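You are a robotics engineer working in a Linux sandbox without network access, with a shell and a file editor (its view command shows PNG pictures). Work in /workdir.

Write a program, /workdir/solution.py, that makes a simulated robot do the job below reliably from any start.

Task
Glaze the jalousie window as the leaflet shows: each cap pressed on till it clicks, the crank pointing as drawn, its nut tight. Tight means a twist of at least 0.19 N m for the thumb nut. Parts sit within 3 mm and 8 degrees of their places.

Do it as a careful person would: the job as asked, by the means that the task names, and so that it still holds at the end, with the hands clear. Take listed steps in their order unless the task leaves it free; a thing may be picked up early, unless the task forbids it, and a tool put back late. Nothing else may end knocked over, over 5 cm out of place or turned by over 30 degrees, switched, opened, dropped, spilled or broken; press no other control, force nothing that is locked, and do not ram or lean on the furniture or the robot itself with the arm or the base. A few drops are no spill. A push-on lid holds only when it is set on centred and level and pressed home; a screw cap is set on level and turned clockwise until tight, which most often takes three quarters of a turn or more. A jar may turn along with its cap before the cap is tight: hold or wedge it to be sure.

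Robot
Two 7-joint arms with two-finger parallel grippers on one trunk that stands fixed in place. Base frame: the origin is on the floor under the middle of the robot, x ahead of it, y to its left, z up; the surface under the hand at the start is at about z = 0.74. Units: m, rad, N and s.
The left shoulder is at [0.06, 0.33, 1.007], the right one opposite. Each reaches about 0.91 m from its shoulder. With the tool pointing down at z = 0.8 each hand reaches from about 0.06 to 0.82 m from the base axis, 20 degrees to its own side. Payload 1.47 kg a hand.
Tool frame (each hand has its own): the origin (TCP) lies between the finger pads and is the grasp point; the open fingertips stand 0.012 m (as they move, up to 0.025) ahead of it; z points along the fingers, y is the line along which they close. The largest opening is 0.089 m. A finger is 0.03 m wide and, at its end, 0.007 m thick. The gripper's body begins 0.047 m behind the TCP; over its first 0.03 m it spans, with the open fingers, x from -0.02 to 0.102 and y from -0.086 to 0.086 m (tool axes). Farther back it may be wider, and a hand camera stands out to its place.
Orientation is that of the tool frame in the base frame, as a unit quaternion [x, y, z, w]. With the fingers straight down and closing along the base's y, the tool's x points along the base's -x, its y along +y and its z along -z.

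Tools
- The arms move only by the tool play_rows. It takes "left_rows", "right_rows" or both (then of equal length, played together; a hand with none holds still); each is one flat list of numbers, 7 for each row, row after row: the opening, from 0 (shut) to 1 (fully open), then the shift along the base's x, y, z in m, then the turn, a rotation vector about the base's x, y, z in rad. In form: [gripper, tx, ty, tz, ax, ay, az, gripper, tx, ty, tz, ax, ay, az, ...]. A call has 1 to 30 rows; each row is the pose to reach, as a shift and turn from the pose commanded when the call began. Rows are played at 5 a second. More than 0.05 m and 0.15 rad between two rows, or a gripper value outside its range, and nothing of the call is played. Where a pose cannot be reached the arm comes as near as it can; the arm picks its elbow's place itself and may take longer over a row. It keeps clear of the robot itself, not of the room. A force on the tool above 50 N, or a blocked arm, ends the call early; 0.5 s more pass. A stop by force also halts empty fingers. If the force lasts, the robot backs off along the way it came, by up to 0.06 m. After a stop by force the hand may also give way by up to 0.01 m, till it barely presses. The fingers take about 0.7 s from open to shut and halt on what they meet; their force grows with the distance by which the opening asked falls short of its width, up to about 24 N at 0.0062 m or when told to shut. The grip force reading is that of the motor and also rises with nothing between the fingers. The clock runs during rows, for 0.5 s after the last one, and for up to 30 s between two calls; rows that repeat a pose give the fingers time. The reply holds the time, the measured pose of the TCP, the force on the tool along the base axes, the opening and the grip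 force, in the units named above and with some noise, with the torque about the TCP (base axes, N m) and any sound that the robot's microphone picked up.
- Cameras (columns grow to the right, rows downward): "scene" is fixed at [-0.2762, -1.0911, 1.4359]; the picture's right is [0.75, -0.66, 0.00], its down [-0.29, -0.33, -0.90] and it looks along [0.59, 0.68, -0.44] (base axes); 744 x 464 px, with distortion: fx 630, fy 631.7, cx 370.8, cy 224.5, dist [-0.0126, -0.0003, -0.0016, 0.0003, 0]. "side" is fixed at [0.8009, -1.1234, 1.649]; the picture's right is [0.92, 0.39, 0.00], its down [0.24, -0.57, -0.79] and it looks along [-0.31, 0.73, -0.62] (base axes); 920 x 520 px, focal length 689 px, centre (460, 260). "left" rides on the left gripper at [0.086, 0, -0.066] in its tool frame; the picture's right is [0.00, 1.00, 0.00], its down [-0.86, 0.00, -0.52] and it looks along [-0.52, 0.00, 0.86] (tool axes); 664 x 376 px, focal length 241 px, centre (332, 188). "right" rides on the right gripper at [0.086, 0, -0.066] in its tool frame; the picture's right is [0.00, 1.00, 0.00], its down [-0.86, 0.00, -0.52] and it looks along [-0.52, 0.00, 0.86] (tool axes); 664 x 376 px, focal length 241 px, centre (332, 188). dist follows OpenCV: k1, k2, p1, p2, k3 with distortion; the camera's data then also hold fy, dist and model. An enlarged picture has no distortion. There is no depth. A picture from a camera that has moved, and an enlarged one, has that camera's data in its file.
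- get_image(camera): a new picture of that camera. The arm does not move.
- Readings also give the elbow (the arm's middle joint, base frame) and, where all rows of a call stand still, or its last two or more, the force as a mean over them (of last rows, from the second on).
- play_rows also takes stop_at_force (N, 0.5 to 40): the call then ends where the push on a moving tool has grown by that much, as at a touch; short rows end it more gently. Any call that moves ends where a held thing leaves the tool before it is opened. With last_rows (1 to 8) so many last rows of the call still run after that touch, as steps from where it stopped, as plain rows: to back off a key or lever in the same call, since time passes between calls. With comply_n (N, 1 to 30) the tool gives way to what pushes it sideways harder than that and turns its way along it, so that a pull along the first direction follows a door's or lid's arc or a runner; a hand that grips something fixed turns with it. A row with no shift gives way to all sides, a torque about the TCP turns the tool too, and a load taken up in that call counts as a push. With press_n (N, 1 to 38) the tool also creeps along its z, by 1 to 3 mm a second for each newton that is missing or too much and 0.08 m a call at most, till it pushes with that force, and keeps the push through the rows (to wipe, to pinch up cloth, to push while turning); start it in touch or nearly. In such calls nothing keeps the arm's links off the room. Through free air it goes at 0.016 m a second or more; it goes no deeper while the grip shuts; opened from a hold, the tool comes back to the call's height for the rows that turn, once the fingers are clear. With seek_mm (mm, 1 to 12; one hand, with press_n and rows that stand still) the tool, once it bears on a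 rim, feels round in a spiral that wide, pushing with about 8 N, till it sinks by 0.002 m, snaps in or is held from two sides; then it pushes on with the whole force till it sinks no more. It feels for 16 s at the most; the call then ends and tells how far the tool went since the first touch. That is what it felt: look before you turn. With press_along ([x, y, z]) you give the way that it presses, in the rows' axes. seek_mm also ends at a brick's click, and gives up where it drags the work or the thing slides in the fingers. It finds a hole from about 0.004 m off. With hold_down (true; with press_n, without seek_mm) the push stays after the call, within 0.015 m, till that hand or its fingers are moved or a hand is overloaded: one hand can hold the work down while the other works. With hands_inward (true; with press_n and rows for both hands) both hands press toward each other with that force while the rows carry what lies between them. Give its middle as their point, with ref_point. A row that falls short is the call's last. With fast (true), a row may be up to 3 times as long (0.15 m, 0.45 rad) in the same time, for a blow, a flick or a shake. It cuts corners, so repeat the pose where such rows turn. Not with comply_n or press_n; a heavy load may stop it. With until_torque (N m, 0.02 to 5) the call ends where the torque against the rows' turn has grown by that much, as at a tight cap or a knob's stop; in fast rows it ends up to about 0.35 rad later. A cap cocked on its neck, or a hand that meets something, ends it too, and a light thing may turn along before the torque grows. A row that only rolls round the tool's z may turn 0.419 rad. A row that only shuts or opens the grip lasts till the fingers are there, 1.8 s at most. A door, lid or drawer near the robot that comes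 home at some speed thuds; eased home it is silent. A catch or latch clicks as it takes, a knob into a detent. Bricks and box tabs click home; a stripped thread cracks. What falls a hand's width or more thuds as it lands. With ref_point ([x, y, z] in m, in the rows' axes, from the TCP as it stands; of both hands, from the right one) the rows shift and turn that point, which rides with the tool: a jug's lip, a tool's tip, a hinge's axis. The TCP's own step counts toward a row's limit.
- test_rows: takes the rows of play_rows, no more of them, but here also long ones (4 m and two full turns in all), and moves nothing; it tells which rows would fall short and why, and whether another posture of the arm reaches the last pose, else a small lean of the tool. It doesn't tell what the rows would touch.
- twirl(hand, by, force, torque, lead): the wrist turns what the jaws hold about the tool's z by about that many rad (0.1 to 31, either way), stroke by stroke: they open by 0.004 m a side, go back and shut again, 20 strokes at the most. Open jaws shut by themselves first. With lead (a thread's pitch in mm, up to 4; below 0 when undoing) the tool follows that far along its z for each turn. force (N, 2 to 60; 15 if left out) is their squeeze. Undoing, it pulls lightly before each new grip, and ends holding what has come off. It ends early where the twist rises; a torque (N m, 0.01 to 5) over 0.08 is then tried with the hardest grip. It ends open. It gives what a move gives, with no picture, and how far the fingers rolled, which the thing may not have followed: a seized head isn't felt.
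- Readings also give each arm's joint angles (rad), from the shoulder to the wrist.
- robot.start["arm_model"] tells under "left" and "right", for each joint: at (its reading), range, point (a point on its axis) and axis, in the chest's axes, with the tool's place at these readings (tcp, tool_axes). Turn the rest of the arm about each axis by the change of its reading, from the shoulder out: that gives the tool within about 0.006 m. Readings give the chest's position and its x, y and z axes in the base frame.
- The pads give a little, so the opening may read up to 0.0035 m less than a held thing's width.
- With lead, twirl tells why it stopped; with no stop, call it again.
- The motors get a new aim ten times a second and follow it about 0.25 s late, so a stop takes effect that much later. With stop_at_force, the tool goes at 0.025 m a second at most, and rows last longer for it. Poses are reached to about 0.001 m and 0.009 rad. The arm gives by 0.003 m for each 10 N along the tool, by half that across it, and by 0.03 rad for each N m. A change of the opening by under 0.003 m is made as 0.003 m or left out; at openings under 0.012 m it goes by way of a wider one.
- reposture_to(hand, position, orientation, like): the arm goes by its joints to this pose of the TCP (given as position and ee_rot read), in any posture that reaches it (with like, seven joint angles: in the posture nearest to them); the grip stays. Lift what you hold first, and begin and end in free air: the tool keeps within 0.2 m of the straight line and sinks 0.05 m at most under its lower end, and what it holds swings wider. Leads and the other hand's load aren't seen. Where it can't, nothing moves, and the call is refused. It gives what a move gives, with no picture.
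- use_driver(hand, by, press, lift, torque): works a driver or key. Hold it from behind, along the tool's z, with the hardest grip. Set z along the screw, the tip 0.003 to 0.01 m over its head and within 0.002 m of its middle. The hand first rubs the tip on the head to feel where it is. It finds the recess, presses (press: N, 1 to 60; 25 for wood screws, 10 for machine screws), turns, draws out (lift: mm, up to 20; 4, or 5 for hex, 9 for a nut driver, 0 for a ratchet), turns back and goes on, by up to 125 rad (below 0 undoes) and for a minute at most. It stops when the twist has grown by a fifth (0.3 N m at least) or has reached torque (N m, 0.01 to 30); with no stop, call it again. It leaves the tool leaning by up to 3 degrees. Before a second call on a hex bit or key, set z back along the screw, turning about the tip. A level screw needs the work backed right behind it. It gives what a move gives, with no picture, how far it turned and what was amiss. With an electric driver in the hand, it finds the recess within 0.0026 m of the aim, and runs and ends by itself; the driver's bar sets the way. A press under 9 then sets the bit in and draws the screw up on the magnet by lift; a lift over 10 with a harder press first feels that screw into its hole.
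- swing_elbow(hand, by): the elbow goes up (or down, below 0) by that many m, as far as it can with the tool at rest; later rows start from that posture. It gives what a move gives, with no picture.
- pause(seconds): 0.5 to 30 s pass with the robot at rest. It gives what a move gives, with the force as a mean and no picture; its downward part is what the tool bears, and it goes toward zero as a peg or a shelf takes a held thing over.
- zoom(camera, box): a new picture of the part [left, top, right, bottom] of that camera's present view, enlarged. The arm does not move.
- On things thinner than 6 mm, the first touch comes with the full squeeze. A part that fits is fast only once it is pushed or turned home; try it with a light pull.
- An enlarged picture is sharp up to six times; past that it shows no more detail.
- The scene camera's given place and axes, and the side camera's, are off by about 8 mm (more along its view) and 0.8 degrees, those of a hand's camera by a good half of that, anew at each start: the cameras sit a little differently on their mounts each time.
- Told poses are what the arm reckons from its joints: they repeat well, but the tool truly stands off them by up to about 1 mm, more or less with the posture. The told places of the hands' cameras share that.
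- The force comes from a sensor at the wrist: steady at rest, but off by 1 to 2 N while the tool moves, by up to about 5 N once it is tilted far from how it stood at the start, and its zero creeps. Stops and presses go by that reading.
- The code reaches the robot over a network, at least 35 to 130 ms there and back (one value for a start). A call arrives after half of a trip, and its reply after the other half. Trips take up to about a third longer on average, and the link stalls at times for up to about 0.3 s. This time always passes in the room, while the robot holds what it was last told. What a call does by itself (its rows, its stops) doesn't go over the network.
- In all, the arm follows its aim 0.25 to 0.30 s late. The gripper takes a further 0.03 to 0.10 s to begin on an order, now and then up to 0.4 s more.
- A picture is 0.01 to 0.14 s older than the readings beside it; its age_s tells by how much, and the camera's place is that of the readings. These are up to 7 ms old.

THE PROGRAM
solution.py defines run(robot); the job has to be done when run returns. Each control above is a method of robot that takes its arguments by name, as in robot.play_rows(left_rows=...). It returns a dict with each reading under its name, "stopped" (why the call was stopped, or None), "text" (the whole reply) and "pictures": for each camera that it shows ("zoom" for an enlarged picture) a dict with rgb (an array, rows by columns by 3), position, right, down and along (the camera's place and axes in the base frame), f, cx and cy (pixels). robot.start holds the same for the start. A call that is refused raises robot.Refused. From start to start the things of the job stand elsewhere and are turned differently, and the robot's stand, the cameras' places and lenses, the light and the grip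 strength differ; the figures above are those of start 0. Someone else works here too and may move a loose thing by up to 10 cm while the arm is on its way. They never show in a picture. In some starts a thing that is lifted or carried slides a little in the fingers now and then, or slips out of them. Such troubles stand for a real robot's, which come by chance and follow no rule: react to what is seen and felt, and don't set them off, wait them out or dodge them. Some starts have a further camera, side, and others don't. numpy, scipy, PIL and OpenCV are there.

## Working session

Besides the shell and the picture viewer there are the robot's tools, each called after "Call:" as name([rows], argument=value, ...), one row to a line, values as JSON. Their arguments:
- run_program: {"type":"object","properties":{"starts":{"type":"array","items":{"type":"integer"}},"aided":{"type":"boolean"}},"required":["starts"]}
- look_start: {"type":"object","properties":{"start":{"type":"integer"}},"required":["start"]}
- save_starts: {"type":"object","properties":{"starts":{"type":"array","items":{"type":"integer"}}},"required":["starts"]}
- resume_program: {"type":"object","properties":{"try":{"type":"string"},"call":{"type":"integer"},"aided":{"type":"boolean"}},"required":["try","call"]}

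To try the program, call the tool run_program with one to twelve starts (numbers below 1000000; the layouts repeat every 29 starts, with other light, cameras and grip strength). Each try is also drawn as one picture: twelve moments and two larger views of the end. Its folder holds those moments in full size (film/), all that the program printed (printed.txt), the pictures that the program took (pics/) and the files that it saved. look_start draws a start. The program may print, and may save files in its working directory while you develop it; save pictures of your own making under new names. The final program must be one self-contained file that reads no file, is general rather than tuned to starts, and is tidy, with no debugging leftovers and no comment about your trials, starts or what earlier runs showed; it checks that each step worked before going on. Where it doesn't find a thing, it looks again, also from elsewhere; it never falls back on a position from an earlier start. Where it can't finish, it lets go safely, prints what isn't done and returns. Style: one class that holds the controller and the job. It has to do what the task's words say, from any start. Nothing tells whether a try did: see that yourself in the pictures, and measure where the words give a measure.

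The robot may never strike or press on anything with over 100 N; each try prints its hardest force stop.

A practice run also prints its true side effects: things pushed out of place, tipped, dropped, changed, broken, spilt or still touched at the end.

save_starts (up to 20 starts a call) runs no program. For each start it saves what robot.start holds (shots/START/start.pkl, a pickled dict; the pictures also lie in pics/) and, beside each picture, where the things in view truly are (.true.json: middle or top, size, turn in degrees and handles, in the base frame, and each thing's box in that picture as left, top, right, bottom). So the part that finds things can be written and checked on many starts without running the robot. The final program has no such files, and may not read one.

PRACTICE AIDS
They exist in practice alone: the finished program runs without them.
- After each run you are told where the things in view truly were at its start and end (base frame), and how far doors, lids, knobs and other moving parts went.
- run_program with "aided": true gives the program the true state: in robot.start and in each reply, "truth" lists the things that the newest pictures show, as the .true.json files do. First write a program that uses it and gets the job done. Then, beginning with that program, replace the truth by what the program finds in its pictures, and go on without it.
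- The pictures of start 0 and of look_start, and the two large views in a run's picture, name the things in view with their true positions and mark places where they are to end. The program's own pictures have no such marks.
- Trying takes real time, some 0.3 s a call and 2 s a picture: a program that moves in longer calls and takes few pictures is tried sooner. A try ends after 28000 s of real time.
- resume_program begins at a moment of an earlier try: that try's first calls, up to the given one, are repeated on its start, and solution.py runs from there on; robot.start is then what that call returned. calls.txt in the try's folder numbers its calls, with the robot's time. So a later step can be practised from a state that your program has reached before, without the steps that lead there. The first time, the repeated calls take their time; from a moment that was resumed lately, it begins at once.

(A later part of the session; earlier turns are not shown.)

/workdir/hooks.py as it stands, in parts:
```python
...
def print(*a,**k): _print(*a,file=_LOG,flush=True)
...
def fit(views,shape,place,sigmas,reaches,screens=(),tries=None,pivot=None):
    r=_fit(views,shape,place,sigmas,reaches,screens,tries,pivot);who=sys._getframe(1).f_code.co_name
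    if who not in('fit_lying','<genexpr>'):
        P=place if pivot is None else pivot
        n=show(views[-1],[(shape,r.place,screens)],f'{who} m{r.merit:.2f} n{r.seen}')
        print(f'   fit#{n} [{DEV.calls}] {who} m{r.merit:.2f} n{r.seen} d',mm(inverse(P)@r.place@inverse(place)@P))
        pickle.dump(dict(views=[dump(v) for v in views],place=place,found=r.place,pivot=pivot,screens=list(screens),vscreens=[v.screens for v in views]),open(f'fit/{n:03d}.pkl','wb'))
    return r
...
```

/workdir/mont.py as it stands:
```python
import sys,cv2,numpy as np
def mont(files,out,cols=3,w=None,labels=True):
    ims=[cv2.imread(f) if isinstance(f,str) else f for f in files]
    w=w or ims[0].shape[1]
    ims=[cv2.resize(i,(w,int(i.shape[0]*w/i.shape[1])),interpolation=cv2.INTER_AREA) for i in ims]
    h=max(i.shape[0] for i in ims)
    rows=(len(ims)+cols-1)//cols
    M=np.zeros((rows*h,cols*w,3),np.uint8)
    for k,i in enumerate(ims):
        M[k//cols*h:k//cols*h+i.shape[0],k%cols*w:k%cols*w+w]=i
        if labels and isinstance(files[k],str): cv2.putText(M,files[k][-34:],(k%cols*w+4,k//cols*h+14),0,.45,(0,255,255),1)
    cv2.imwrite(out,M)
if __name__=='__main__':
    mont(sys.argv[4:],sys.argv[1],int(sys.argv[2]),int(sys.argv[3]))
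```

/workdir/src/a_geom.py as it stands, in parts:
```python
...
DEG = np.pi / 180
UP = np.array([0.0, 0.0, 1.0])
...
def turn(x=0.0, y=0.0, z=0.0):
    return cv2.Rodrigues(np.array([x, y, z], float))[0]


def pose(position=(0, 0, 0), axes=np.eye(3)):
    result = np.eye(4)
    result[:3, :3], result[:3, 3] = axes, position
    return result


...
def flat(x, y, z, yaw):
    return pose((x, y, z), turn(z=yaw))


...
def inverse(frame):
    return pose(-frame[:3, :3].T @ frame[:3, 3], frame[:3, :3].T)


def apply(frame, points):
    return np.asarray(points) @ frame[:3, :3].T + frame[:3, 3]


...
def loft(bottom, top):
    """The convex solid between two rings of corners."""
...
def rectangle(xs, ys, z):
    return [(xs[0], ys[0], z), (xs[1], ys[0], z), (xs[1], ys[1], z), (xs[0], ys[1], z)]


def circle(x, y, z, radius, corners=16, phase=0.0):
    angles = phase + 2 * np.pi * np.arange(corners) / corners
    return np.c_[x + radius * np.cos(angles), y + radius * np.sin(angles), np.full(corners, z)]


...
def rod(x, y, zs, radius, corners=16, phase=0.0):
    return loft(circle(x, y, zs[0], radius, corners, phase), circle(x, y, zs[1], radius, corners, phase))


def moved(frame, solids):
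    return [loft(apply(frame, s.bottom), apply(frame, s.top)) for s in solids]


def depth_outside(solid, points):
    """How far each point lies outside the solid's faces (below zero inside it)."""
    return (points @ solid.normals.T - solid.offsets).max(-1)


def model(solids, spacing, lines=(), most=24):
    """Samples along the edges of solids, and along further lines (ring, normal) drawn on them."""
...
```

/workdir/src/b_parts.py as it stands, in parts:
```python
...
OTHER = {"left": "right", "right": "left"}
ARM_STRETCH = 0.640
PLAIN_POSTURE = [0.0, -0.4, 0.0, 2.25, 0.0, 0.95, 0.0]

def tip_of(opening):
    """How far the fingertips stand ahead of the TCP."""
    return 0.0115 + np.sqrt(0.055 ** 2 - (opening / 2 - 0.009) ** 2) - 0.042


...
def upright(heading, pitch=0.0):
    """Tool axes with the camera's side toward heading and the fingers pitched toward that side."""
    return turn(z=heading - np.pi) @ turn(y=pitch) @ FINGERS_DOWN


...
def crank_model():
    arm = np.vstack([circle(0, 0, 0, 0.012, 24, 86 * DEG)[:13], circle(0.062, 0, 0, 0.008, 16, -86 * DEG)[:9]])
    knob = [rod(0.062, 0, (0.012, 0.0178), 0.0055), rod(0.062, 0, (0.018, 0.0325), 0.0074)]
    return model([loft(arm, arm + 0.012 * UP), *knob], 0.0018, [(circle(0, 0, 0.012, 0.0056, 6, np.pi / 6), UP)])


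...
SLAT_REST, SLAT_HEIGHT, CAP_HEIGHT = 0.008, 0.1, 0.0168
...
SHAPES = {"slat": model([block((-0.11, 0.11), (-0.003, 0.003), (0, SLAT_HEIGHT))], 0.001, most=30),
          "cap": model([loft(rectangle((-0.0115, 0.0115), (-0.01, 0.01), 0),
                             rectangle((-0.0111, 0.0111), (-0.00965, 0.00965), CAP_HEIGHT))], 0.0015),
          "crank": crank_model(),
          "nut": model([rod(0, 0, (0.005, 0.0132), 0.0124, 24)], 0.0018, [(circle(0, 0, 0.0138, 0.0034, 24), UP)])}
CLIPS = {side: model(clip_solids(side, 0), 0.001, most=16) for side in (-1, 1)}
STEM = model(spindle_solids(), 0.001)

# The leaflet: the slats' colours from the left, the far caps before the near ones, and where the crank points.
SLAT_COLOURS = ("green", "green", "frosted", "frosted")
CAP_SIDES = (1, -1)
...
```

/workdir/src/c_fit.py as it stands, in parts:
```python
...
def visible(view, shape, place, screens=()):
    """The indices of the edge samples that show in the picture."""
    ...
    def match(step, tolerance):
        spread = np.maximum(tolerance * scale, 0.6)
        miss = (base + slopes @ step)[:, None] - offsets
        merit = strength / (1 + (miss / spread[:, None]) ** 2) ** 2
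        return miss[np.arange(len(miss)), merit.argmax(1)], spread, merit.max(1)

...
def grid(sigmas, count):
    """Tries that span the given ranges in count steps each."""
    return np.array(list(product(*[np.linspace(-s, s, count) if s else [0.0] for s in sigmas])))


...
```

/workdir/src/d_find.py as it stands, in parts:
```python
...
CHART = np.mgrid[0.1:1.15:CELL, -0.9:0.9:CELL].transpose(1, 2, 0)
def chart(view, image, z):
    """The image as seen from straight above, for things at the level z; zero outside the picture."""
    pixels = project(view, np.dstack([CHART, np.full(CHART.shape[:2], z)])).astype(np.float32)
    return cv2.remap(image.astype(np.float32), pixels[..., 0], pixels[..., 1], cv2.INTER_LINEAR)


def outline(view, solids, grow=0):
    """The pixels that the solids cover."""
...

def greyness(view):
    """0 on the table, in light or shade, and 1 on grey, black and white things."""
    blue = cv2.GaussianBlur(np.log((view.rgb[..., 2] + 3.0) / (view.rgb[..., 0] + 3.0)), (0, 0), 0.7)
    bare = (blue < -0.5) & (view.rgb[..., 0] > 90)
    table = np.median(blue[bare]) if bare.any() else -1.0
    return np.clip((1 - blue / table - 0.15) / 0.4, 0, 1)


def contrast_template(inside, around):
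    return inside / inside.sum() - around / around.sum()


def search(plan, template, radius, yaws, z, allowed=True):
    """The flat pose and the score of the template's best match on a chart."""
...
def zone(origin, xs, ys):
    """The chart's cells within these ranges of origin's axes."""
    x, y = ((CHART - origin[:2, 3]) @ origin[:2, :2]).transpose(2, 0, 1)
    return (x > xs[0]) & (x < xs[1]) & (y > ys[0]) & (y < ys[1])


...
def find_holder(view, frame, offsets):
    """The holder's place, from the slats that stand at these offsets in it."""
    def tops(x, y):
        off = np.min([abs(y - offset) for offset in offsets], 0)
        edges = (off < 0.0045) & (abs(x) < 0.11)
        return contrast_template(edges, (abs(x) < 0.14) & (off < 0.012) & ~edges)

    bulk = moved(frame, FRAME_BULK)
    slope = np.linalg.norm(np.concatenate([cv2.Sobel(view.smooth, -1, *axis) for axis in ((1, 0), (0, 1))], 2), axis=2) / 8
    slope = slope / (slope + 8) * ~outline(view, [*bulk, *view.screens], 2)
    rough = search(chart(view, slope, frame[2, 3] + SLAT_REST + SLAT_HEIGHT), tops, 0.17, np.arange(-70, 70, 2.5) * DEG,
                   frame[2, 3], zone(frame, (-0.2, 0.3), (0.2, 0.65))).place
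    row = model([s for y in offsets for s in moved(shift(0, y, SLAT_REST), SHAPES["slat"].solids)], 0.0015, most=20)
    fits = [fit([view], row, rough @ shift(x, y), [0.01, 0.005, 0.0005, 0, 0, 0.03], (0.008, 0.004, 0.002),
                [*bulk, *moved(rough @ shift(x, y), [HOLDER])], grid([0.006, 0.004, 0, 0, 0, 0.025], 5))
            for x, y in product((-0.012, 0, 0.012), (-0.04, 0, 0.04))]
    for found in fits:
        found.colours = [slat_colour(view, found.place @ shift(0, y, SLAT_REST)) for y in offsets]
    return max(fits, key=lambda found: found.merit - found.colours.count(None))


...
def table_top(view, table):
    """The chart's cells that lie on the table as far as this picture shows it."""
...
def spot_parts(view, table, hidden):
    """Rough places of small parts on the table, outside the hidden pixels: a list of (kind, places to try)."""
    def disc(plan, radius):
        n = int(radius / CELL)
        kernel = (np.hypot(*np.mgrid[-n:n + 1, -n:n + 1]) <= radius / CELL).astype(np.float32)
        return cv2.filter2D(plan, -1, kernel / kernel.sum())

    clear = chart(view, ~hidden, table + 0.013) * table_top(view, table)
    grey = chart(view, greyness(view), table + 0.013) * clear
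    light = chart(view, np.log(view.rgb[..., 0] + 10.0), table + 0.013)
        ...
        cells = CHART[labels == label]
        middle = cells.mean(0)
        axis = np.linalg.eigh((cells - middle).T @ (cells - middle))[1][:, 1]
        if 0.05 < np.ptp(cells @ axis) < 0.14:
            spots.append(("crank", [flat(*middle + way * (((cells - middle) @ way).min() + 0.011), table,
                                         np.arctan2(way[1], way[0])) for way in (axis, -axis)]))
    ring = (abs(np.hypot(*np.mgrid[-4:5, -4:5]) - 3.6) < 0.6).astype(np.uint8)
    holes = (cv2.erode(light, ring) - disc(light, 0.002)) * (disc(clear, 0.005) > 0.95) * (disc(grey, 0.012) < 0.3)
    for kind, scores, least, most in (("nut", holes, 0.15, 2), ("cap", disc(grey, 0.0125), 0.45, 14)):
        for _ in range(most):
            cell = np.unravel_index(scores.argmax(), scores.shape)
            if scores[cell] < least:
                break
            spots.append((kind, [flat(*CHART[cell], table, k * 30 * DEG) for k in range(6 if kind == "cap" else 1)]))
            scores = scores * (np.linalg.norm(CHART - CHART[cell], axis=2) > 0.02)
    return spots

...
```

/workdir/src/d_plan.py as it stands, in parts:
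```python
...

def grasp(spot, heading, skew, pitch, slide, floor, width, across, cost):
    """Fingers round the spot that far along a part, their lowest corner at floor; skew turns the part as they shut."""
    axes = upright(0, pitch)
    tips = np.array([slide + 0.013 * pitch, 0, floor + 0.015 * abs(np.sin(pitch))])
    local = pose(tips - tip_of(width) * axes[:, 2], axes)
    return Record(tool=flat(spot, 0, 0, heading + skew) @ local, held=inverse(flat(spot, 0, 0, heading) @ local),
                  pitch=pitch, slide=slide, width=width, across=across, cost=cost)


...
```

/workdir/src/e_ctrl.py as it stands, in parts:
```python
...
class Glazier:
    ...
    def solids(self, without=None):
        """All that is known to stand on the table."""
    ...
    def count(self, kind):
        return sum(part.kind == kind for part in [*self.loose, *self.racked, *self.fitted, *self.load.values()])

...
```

View /workdir/v/a.png

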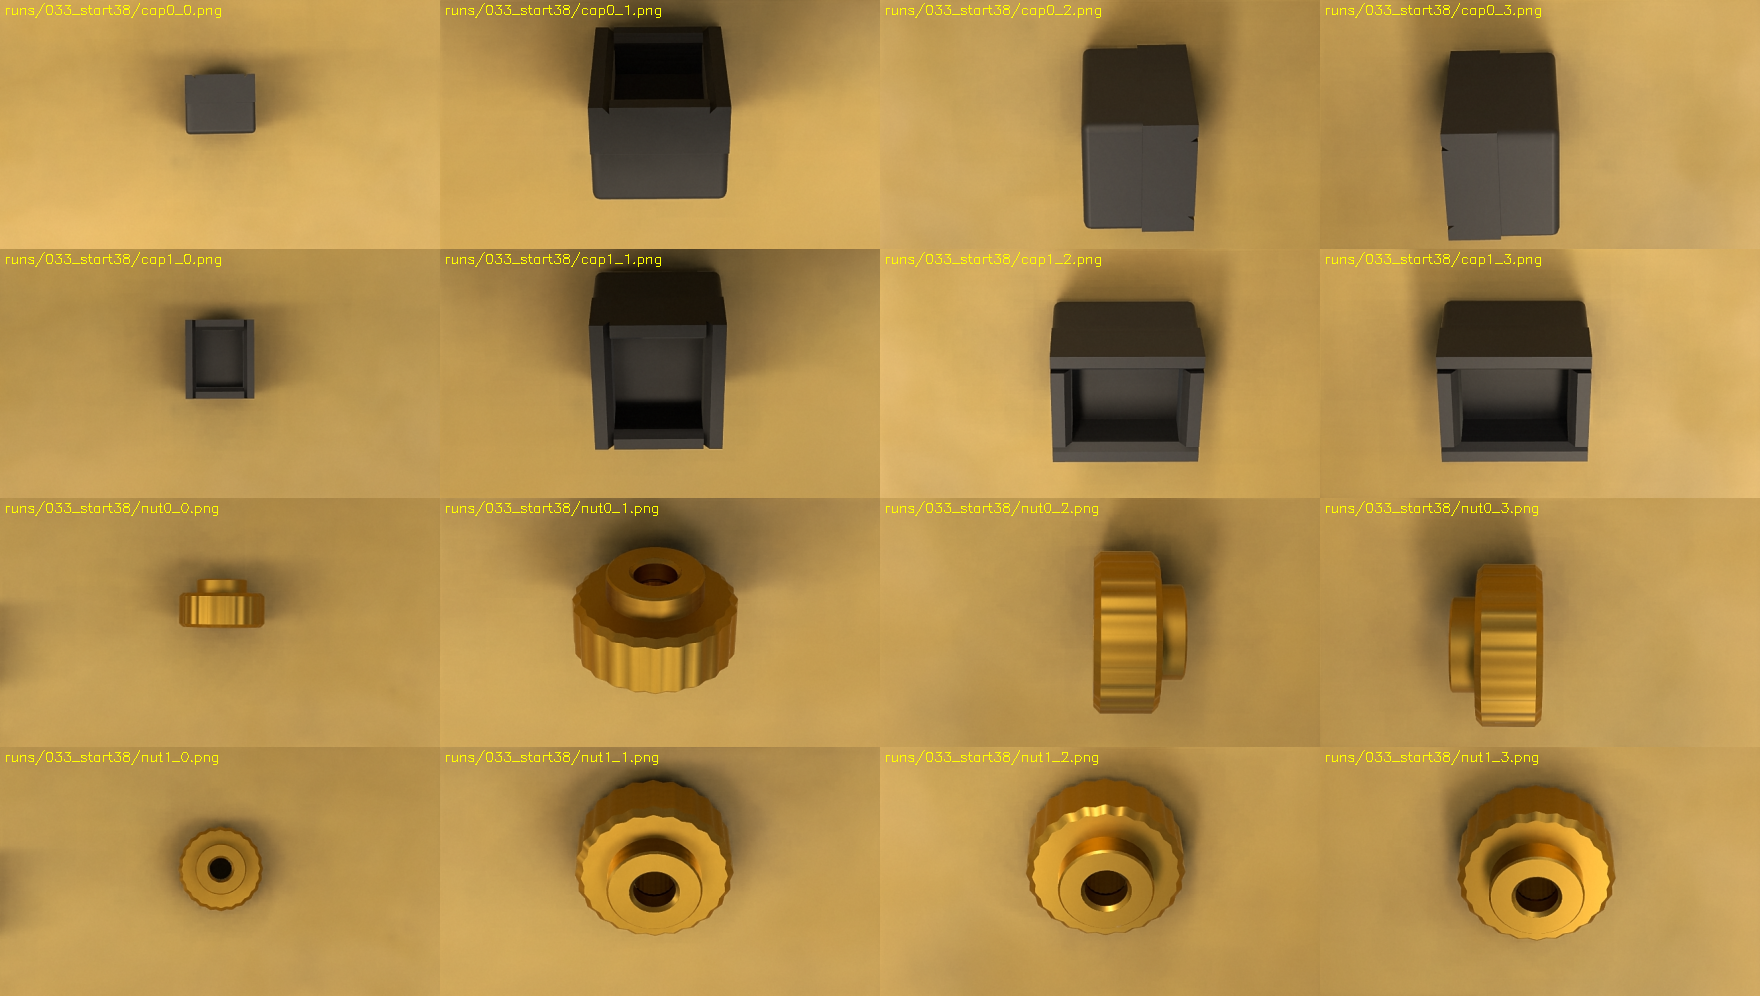

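```bash
cd /workdir; python3 - <<'E'
import re,glob,collections,numpy as np
H=collections.defaultdict(list)
for f in glob.glob('runs/029_*/log.txt')+glob.glob('runs/030_*/log.txt'):
    L=open(f).read().split('\n')
    for i,l in enumerate(L):
        m=re.search(r'part#\d+ (\w+) (\w+) m([\d.]+) g([-\d.]+) n(\d+)',l)
        if m:
            who='down' if re.match(r' (take|drag) ',L[i-1]) or ('REPOST' in L[i-1] and re.match(r' (take|drag) ',L[i-2])) else 'scan'
            H[m[1],who,m[2]].append((float(m[3]),float(m[4])))
        m=re.search(r'fit#\d+ \[\d+\] (confirm|check_load|aim) m([\d.]+) n(\d+)',l)
        if m:
            k=[re.search(r'take \[\d+\] (\w+)',x) for x in L[:i]];k=[x for x in k if x][-1][1]
            H[k,m[1],''].append((float(m[2]),0))
for k in sorted(H):
    a=np.array(H[k]);print(k,len(a),np.percentile(a[:,0],[0,5,25,50,75,95,100]).round(2),'grey',np.percentile(a[:,1],[0,5,50,95,100]).round(2))
print(sorted(H['cap','scan','False'])[-25:]);print(sorted(H['crank','scan','False']));print(sorted(H['nut','scan','False'])[-20:]);print(sorted(H['cap','scan','True'])[:8]);print(sorted(H['cap','down','False']),sorted(H['nut','down','False']),sorted(H['crank','down','False']))
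E
python3 - <<'E'
import cv2,numpy as np
out=[]
for f in ['runs/033_start38/nut0_0.png','runs/033_start38/nut1_0.png','runs/033_start38/cap0_0.png']:
    a=cv2.imread('/workdir/'+f)[...,::-1].astype(float);b=cv2.GaussianBlur(np.log((a[...,2]+3)/(a[...,0]+3)),(0,0),2);t=np.median(b)
    print(f,t,np.percentile(b/t,[0,1,5,95,97,99,100]).round(2))
E
```

```text
('cap', 'aim', '') 125 [0.08 0.23 0.3  0.35 0.38 0.45 0.47] grey [0. 0. 0. 0. 0.]
('cap', 'check_load', '') 125 [0.24 0.34 0.51 0.6  0.65 0.69 0.72] grey [0. 0. 0. 0. 0.]
('cap', 'confirm', '') 120 [0.47 0.55 0.63 0.66 0.7  0.72 0.74] grey [0. 0. 0. 0. 0.]
('cap', 'down', 'False') 6 [0.12 0.12 0.15 0.41 0.7  0.74 0.74] grey [-1.   -1.   -0.5   0.55  0.63]
('cap', 'down', 'True') 181 [0.35 0.39 0.47 0.52 0.56 0.62 0.69] grey [0.33 0.67 0.82 0.96 0.99]
('cap', 'scan', 'False') 32 [0.1  0.1  0.11 0.12 0.65 0.68 0.78] grey [-1.   -1.    0.28  0.63  0.64]
('cap', 'scan', 'True') 307 [0.35 0.41 0.47 0.52 0.6  0.65 0.73] grey [0.47 0.55 0.71 0.91 0.98]
('crank', 'aim', '') 14 [0.19 0.22 0.29 0.32 0.4  0.43 0.44] grey [0. 0. 0. 0. 0.]
('crank', 'check_load', '') 14 [0.23 0.3  0.4  0.45 0.53 0.58 0.6 ] grey [0. 0. 0. 0. 0.]
('crank', 'confirm', '') 14 [0.22 0.23 0.3  0.36 0.39 0.67 0.73] grey [0. 0. 0. 0. 0.]
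('crank', 'down', 'False') 3 [0.   0.02 0.12 0.24 0.24 0.25 0.25] grey [0.   0.08 0.84 0.88 0.88]
('crank', 'down', 'True') 24 [0.27 0.3  0.34 0.42 0.45 0.58 0.6 ] grey [0.63 0.8  0.86 0.95 0.96]
('crank', 'scan', 'False') 40 [0.06 0.1  0.11 0.13 0.16 0.18 0.19] grey [0.15 0.38 0.52 0.64 0.67]
('crank', 'scan', 'True') 48 [0.3  0.33 0.44 0.5  0.54 0.6  0.62] grey [0.55 0.56 0.66 0.93 0.94]
('nut', 'aim', '') 18 [0.07 0.08 0.14 0.22 0.36 0.39 0.42] grey [0. 0. 0. 0. 0.]
('nut', 'check_load', '') 18 [0.11 0.12 0.15 0.2  0.26 0.3  0.31] grey [0. 0. 0. 0. 0.]
('nut', 'confirm', '') 11 [0.42 0.44 0.48 0.51 0.57 0.62 0.62] grey [0. 0. 0. 0. 0.]
('nut', 'down', 'False') 8 [0.04 0.05 0.34 0.44 0.44 0.46 0.47] grey [0.   0.   0.29 0.46 0.52]
('nut', 'down', 'True') 25 [0.33 0.33 0.37 0.39 0.44 0.48 0.53] grey [0.   0.   0.   0.11 0.18]
('nut', 'scan', 'False') 10 [0.11 0.11 0.14 0.16 0.23 0.26 0.26] grey [0. 0. 0. 0. 0.]
('nut', 'scan', 'True') 63 [0.27 0.28 0.33 0.36 0.4  0.44 0.47] grey [0.   0.   0.   0.1  0.16]
[(0.11, 0.27), (0.11, 0.27), (0.11, 0.27), (0.11, 0.29), (0.11, 0.29), (0.11, 0.29), (0.11, 0.3), (0.11, 0.31), (0.12, 0.29), (0.13, 0.26), (0.13, 0.64), (0.14, 0.53), (0.14, 0.64), (0.19, 0.62), (0.55, -1.0), (0.63, -1.0), (0.64, -1.0), (0.67, -1.0), (0.67, -1.0), (0.67, -1.0), (0.68, -1.0), (0.68, -1.0), (0.68, -1.0), (0.68, -1.0), (0.78, -1.0)]
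[(0.06, 0.15), (0.1, 0.4), (0.1, 0.41), (0.1, 0.41), (0.1, 0.52), (0.1, 0.52), (0.1, 0.52), (0.1, 0.55), (0.1, 0.55), (0.11, 0.4), (0.11, 0.4), (0.11, 0.46), (0.11, 0.46), (0.11, 0.46), (0.11, 0.52), (0.11, 0.53), (0.12, 0.24), (0.12, 0.39), (0.13, 0.42), (0.13, 0.42), (0.13, 0.53), (0.13, 0.64), (0.13, 0.64), (0.13, 0.64), (0.15, 0.6), (0.15, 0.61), (0.16, 0.49), (0.16, 0.5), (0.16, 0.58), (0.16, 0.62), (0.17, 0.49), (0.17, 0.57), (0.17, 0.58), (0.17, 0.61), (0.18, 0.5), (0.18, 0.59), (0.18, 0.59), (0.18, 0.61), (0.18, 0.67), (0.19, 0.49)]
[(0.11, 0.0), (0.11, 0.0), (0.14, 0.0), (0.14, 0.0), (0.15, 0.0), (0.17, 0.0), (0.23, 0.0), (0.23, 0.0), (0.25, 0.0), (0.26, 0.0)]
[(0.35, 0.62), (0.35, 0.91), (0.38, 0.5), (0.38, 0.59), (0.38, 0.79), (0.38, 0.83), (0.39, 0.69), (0.39, 0.78)]
[(0.12, 0.0), (0.13, 0.3), (0.19, 0.63), (0.63, -1.0), (0.73, -1.0), (0.74, -1.0)] [(0.04, 0.0), (0.08, 0.0), (0.42, 0.34), (0.43, 0.33), (0.44, 0.28), (0.44, 0.29), (0.45, 0.23), (0.47, 0.52)] [(0.0, 0.0), (0.24, 0.84), (0.25, 0.88)]
runs/033_start38/nut0_0.png -0.8253490641819846 [0.91 0.93 0.95 1.06 1.67 2.16 3.44]
runs/033_start38/nut1_0.png -0.8235662277130342 [0.91 0.93 0.95 1.47 1.77 2.07 2.9 ]
runs/033_start38/cap0_0.png -0.7892598935896965 [0.2  0.21 0.92 1.09 1.1  1.11 1.15]
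```

```bash
cd /workdir; sed -n 126,134p runs/030_start37/calls.txt; ls runs/030_start37/pics | sed -n '1,200p' | grep -v json | tr '\n' ' ' | cut -c1-900; echo; W=150 ./lg runs/030_start37 | grep -A4 "drag \[119"; W=150 ./lg runs/030_start32 | grep -A4 "drag \[136"; ls runs/030_start37/fit | head -0
```

```text
126 150.3 s play_rows
127 155.4 s play_rows
128 155.6 s test_rows
129 158.9 s play_rows
130 159.1 s get_image
131 160.3 s play_rows
132 160.5 s test_rows
133 162.8 s play_rows
134 163.0 s get_image
000_left.png 000_right.png 000_scene.png 000_side.png 004_left.png 008_zoom.png 011_zoom.png 012_zoom.png 013_left.png 018_right.png 021_zoom.png 025_zoom.png 026_zoom.png 027_right.png 030_left.png 036_right.png 039_left.png 043_left.png 049_right.png 050_zoom.png 051_zoom.png 052_zoom.png 053_zoom.png 054_zoom.png 055_zoom.png 056_zoom.png 057_zoom.png 058_zoom.png 062_right.png 065_right.png 066_zoom.png 067_zoom.png 071_right.png 072_zoom.png 075_zoom.png 091_zoom.png 109_zoom.png 125_zoom.png 144_zoom.png 154_right.png 158_left.png 164_right.png 165_zoom.png 166_zoom.png 167_zoom.png 168_zoom.png 169_zoom.png 170_zoom.png 171_zoom.png 172_zoom.png 176_right.png 179_right.png 180_zoom.png 181_zoom.png 182_zoom.png 183_zoom.png 184_zoom.png 185_zoom.png 188_right.png 189_zoom.png 193_zoom.png 197_left.png 203_right.png 204_zoom.png 205_zoom.png 206_zoom.png 207_zoom.png 208_zoom.png 2

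 drag [119] right crank [561. -161.3 -161.9] [-27.7 11.5 0. ] 0 0
 part#41 crank True m0.33 g0.63 n201 [560.9 -160.4 738.7 -162. ]
 fit#42 [130] sight_frame m0.23 n836 d [0.1 0.7 0.8 0. -0. -0.1]
clearing the frame: no part that is needed is in sight and in reach
 fit#43 [134] find_holder m0.28 n333 d [1.2 -0.4 0. -0. -0. 0.5]
 drag [136] right cap [489.6 -12.8 40.4] [30. 0. 0.] 40 -4
 part#61 cap True m0.54 g0.98 n94 [490.7 -11.7 737.1 40.1]
 fit#62 [149] sight_frame m0.23 n1114 d [0.8 0.5 1.4 -0.1 0. 0.1]
clearing the frame: no part that is needed is in sight and in reach
 fit#63 [153] find_holder m0.28 n356 d [2.1 -0.4 0. 0. -0. 0.2]
```

```bash
cd /workdir; ls runs/030_start32/pics | grep -v json | tr '\n' ' ' | cut -c380-900; rm -f v/a.png; python3 mont.py v/a.png 2 760 runs/030_start37/pics/154_right.png runs/030_start32/pics/17[0-9]_right.png runs/030_start37/fit/042.jpg runs/030_start32/fit/062.jpg
```

```text
png 062_right.png 063_zoom.png 067_zoom.png 085_zoom.png 101_zoom.png 124_zoom.png 134_left.png 140_right.png 141_zoom.png 142_zoom.png 143_zoom.png 144_zoom.png 145_zoom.png 146_zoom.png 147_zoom.png 148_zoom.png 149_zoom.png 152_right.png 153_zoom.png 156_right.png 158_zoom.png 161_zoom.png 173_right.png 177_left.png 183_right.png 184_zoom.png 185_zoom.png 186_zoom.png 187_zoom.png 188_zoom.png 189_zoom.png 190_zoom.png 191_zoom.png 192_zoom.png 195_right.png 196_zoom.png 199_right.png 200_zoom.png 206_zoom.png 22
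```

View /workdir/v/a.png

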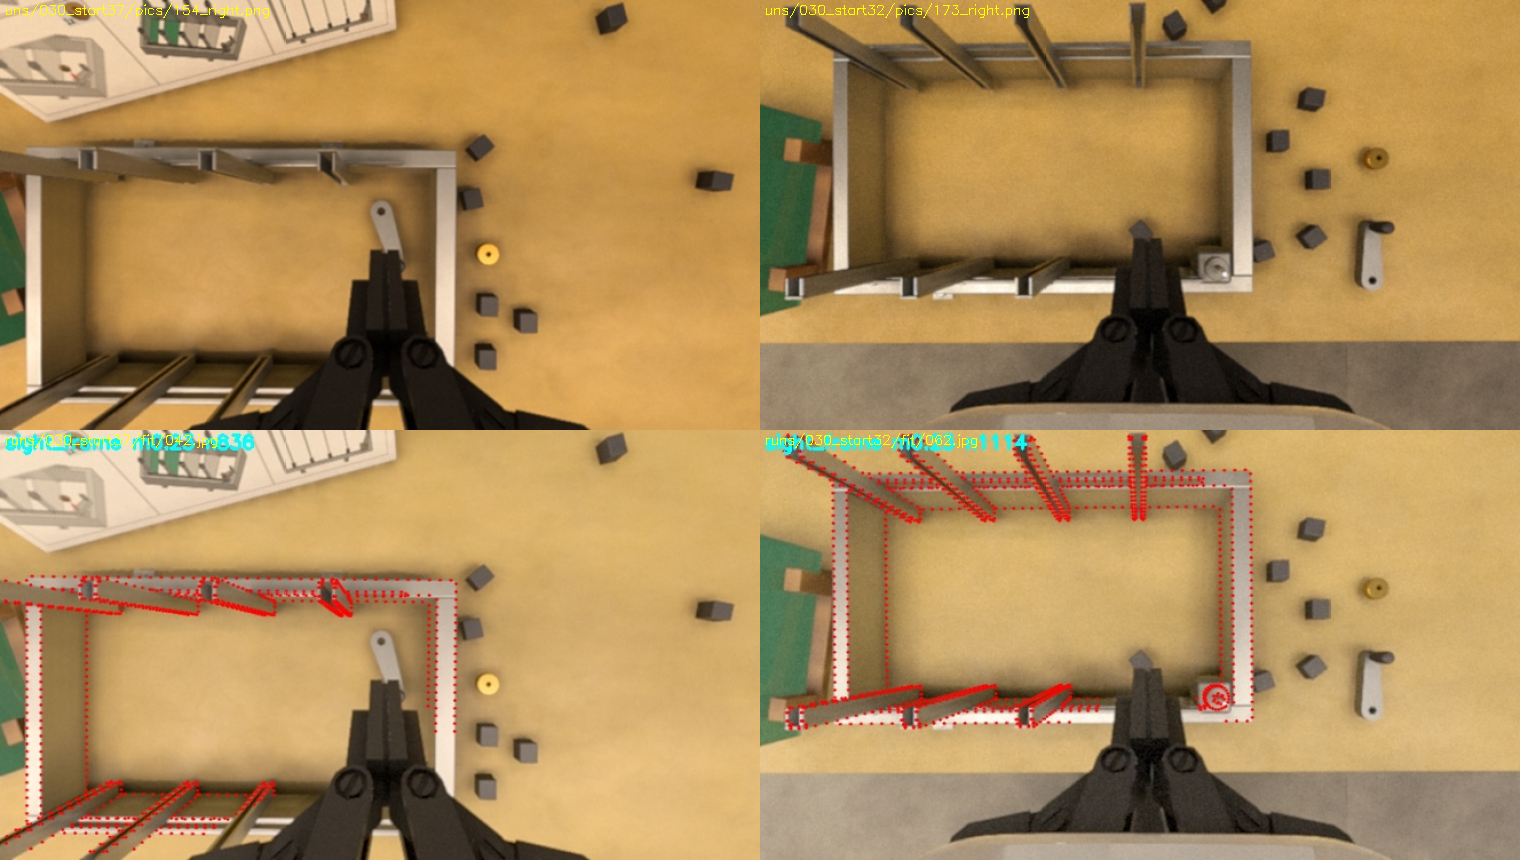

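```bash
cd /workdir; python3 - <<'E'
def sub(f,a,b):
    f='src/'+f;s=open(f).read(); assert s.count(a)==1,(f,s.count(a),a); open(f,'w').write(s.replace(a,b))
def between(f,a,b,new):
    f='src/'+f;s=open(f).read();i=s.index(a);j=s.index(b,i) if b else len(s);open(f,'w').write(s[:i]+new+s[j:])

# ---- geometry and parts
sub('a_geom.py','''def depth_outside(''','''def corners_of(solids):
    return np.vstack([ring for s in solids for ring in (s.bottom, s.top)])


def depth_outside(''')
sub('b_parts.py','ARM_STRETCH = 0.640\n','UPPER_ARM, FOREARM, FOREARM_KINK, ARM_STRETCH = 0.2976, 0.3507, 12.6 * DEG, 0.640\n')
between('b_parts.py','''          "cap": model([loft(''','CLIPS =','''          "cap": model([loft(rectangle((-0.0115, 0.0115), (-0.01, 0.01), 0),
                             rectangle((-0.0111, 0.0111), (-0.00965, 0.00965), CAP_HEIGHT))], 0.0015,
                       [(np.array(rectangle((-0.0093, 0.0093), (-0.0078, 0.0078), 0)), -UP)]),
          "crank": crank_model(),
          "nut": model([rod(0, 0, (0.005, 0.0132), 0.0124, 24), rod(0, 0, (0, 0.005), 0.0073, 24)], 0.0018,
                       [(circle(0, 0, 0.0138, 0.0034, 24), UP), (circle(0, 0, 0, 0.0036, 24), -UP)])}
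''')
sub('b_parts.py','''
# The leaflet:''','''

def lie(kind, yaws, roll=0, slope=0, spin=0):
    """One way for a part to rest on the table (angles in degrees), and the yaws at which to look for it."""
    axes = turn(y=slope * DEG) @ turn(x=roll * DEG) @ turn(z=spin * DEG)
    lowest = (corners_of(SHAPES[kind].solids) @ axes.T)[:, 2].min()
    return Record(place=pose((*-0.007 * axes[:2, 2], -lowest), axes), yaws=np.array(yaws) * DEG)


# The first lie of each part is upright; the others are those of a part that has fallen.
LIES = {"cap": [lie("cap", range(0, 180, 30)), lie("cap", range(0, 360, 30), 90), lie("cap", range(0, 360, 30), 90, spin=90),
                lie("cap", range(0, 180, 30), 180)],
        "crank": [lie("crank", [0]), lie("crank", [-10, 0, 10], 90, 3.7), lie("crank", [-10, 0, 10], -90, 3.7),
                  lie("crank", [0], 180, -16.5)],
        "nut": [lie("nut", [0]), lie("nut", range(0, 360, 20), 90), lie("nut", [0], 180)]}

# The leaflet:''')

# ---- finding
between('d_find.py','def greyness','def contrast_template','''def yellowness(view):
    """1 on the table, in light or shade; 0 on grey, black and white things; about 2 on brass."""
    blue = cv2.GaussianBlur(np.log((view.rgb[..., 2] + 3.0) / (view.rgb[..., 0] + 3.0)), (0, 0), 0.7)
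    bare = (blue < -0.5) & (view.rgb[..., 0] > 90)
    return blue / (np.median(blue[bare]) if bare.any() else -1.0)


def greyness(view):
    return np.clip((0.85 - yellowness(view)) / 0.4, 0, 1)


''')
sub('d_find.py','frame[2, 3], zone(frame, (-0.2, 0.3), (0.2, 0.65))).place','frame[2, 3], zone(frame, (-0.2, 0.3), (0.2, 0.65)) & table_top(view, frame[2, 3])).place')
sub('d_find.py','a list of (kind, places to try)','a list of (kind, flat poses to try)')
between('d_find.py','''    for kind, scores, least, most in (("nut", holes''',None,'''    brass = disc(chart(view, yellowness(view) > 1.4, table + 0.013) * clear, 0.009)
    for kind, scores, most in (("nut", holes / 0.15, 2), ("nut", brass / 0.35, 2), ("cap", disc(grey, 0.0125) / 0.45, 14)):
        for _ in range(most):
            cell = np.unravel_index(scores.argmax(), scores.shape)
            if scores[cell] < 1:
                break
            spots.append((kind, [flat(*CHART[cell], table, 0)]))
            scores = scores * (np.linalg.norm(CHART - CHART[cell], axis=2) > 0.02)
    return spots


def fit_lying(view, kind, place, screens, reach=0.008):
    """Fits a part that lies on the table, from a rough place."""
    spin = 0.15 if kind == "crank" else 0.3
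    return fit([view], SHAPES[kind], place, [0.01, 0.01, 0.0004, 0, 0, spin], (reach, 0.003, 0.002, 0.0012), screens,
               grid([0.8 * reach, 0.8 * reach, 0, 0, 0, 0.6 * spin], 7), pose(apply(place, 0.007 * UP)))


def share_in_sight(view, kind, found):
    return found.seen / max(1, len(visible(Record(**{**vars(view), "screens": []}), SHAPES[kind], found.place)))


def recognise(view, kind, spots, screens):
    """The part that lies at one of these flat poses, any way up; None if the picture shows no such part there."""
    best = Record(evidence=-np.inf)
    for (index, rest), spot in product(enumerate(LIES[kind]), spots):
        for yaw in rest.yaws:
            found = fit_lying(view, kind, spot @ flat(0, 0, 0, yaw) @ rest.place, screens)
            found.lie, found.evidence = index, found.seen * (found.merit - 0.1) * (0.9 if index else 1)
            best = max(best, found, key=lambda f: f.evidence)
    pixels = outline(view, moved(best.place, SHAPES[kind].solids)) & ~outline(view, [*screens, *view.screens])
    if best.merit < (0.27 if kind == "cap" else 0.21) or share_in_sight(view, kind, best) < 0.6 or not pixels.any():
        return None
    if (greyness(view)[pixels].mean() < 0.3) == (kind == "nut"):
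        return Record(kind=kind, place=best.place, lie=best.lie)
''')

# ---- grasps
between('d_plan.py','def grasp(',None,'''def grasp(spot, heading, pitch, slide, floor, width, cost=0.0, skew=0.0, across=None):
    """Fingers round the spot that far along a part, their lowest corner at floor; skew turns the part as they shut."""
    axes = upright(0, pitch)
    tips = np.array([slide + 0.013 * pitch, 0, floor + 0.015 * abs(np.sin(pitch))])
    local = pose(tips - tip_of(width) * axes[:, 2], axes)
    return Record(tool=flat(spot, 0, 0, heading + skew) @ local, held=inverse(flat(spot, 0, 0, heading) @ local),
                  pitch=pitch, slide=slide, floor=floor, width=width, across=across or width, cost=cost)


def leans(best):
    """Pitches, slides and floors for the fingers, each with its cost; the high floor is for parts between slats."""
    slides = (0, -0.004, 0.004, -0.008, 0.008)
    return ([(pitch, slide, 0.0035, 3 * abs(pitch - best) + (slide / 0.006) ** 2 + 2 * (pitch > 45 * DEG))
             for pitch, slide in product(np.arange(-20, 51, 10) * DEG, slides)]
            + [(pitch, slide, 0.0095, 5 + (slide / 0.006) ** 2) for pitch, slide in product((-3 * DEG, 0), slides)])


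def upright_grasps(kind):
    for pitch, slide, floor, cost in leans(0 if kind == "nut" else 20 * DEG):
        if kind == "cap":
            for face, skew in product(range(4), np.array([0, -12, 12, -22, 22, -38, 38]) * DEG):
                width, other = (0.02, 0.023) if face % 2 == 0 else (0.023, 0.02)
                yield grasp(0, face * 90 * DEG, pitch, slide, floor, width, cost + 0.6 * (face % 2) + 10 * abs(skew),
                            skew, width * np.cos(skew) + other * abs(np.sin(skew)))
        elif kind == "nut":
            yield from (grasp(0, h * 15 * DEG, pitch, slide, floor, 0.025, cost) for h in range(24))
        elif floor < 0.005:
            yield from (grasp(0.062, h * 30 * DEG, pitch, slide, 0.015, 0.015, cost + 4) for h in range(12))
            for x, heading, skew in product((0, 0.012, 0.024, 0.036), (0, np.pi), np.array([0, -10, 10]) * DEG):
                width = 0.024 - 0.13 * max(0, x - 0.012)
                if slide == 0:
                    yield grasp(x, heading, pitch, 0, 0.0025, width, cost + 60 * x + 5 * abs(skew), skew, width + 0.04 * abs(skew))


def fallen_grasps(kind, rest):
    """Grasps on a fallen part. The best are set down at another pitch, which turns it a quarter toward upright."""
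    corners = apply(rest, corners_of(SHAPES[kind].solids))
    spot, size = (corners[:, 0].min() + corners[:, 0].max()) / 2, np.ptp(corners, axis=0)
    for heading, (pitch, last) in product((-90 * DEG, 90 * DEG), np.array([(-25, 55), (-12, 57), (55, -25), (42, -27)]) * DEG):
        sense = np.sign(last - pitch)
        if sense * np.sin(heading) * rest[1, 2] > -0.5:
            g = grasp(spot, heading, pitch, 0.008 * sense, 0.0035, size[0], 1 + 5 * (80 * DEG - abs(last - pitch)))
            g.held = grasp(spot, heading, last, -0.008 * sense, 0.0035, size[0]).held
            yield g
    for (pitch, slide, floor, cost), face, skew in product(leans(20 * DEG), range(4), np.array([0, -15, 15, -35, 35]) * DEG):
        width, other = size[1::-1] if face % 2 == 0 else size[:2]
        if kind != "crank":
            yield grasp(spot, face * 90 * DEG, pitch, slide, floor, width, cost + 3 + 5 * abs(skew),
                        skew, width * np.cos(skew) + other * abs(np.sin(skew)))
        elif face % 2 == 0 and not skew and not slide:
            yield grasp(0.02, face * 90 * DEG, pitch, 0, floor, 0.012 if size[2] < 0.028 else 0.023, cost + 3)


@lru_cache(maxsize=None)
def grasps(kind, index):
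    """All ways to take a small part that has this lie, best first."""
    rest = LIES[kind][index].place
    found = sorted(fallen_grasps(kind, rest) if index else upright_grasps(kind), key=lambda g: g.cost)
    for g in found:
        g.tool = inverse(rest) @ g.tool
    return found


@lru_cache(maxsize=None)
def fingertip_holds(kind, index):
    """The ways to set the shut fingertips just over a part's top, best first."""
    rest, spot = LIES[kind][index].place, 0.01 * (kind == "crank") * (1 if index else 2.4)
    top = apply(rest, corners_of(SHAPES[kind].solids[:1]))[:, 2].max()
    slants = [(0, slide) for slide in (0, 0.005, -0.005, 0.01, -0.01)]
    slants += [(pitch, 0.013 * (np.cos(pitch) - pitch) + off) for pitch in (20 * DEG, 40 * DEG) for off in (0, -0.005)]
    holds = [grasp(spot, heading * DEG, pitch, slide, top + 0.002, 0) for (pitch, slide), heading in product(slants, range(0, 360, 15))]
    for g in holds:
        g.tool = inverse(rest) @ g.tool
    return holds
''')
E
grep -n "np.vstack(\[s.bottom, s.top\])" src/*.py
```

```text
src/d_find.py:19:        corners = np.clip(project(view, np.vstack([s.bottom, s.top])), -2e4, 2e4)
src/d_plan.py:31:    for corners in sorted((np.vstack([s.bottom, s.top]) for s in solids), key=lambda c: c[:, 2].max()):
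```

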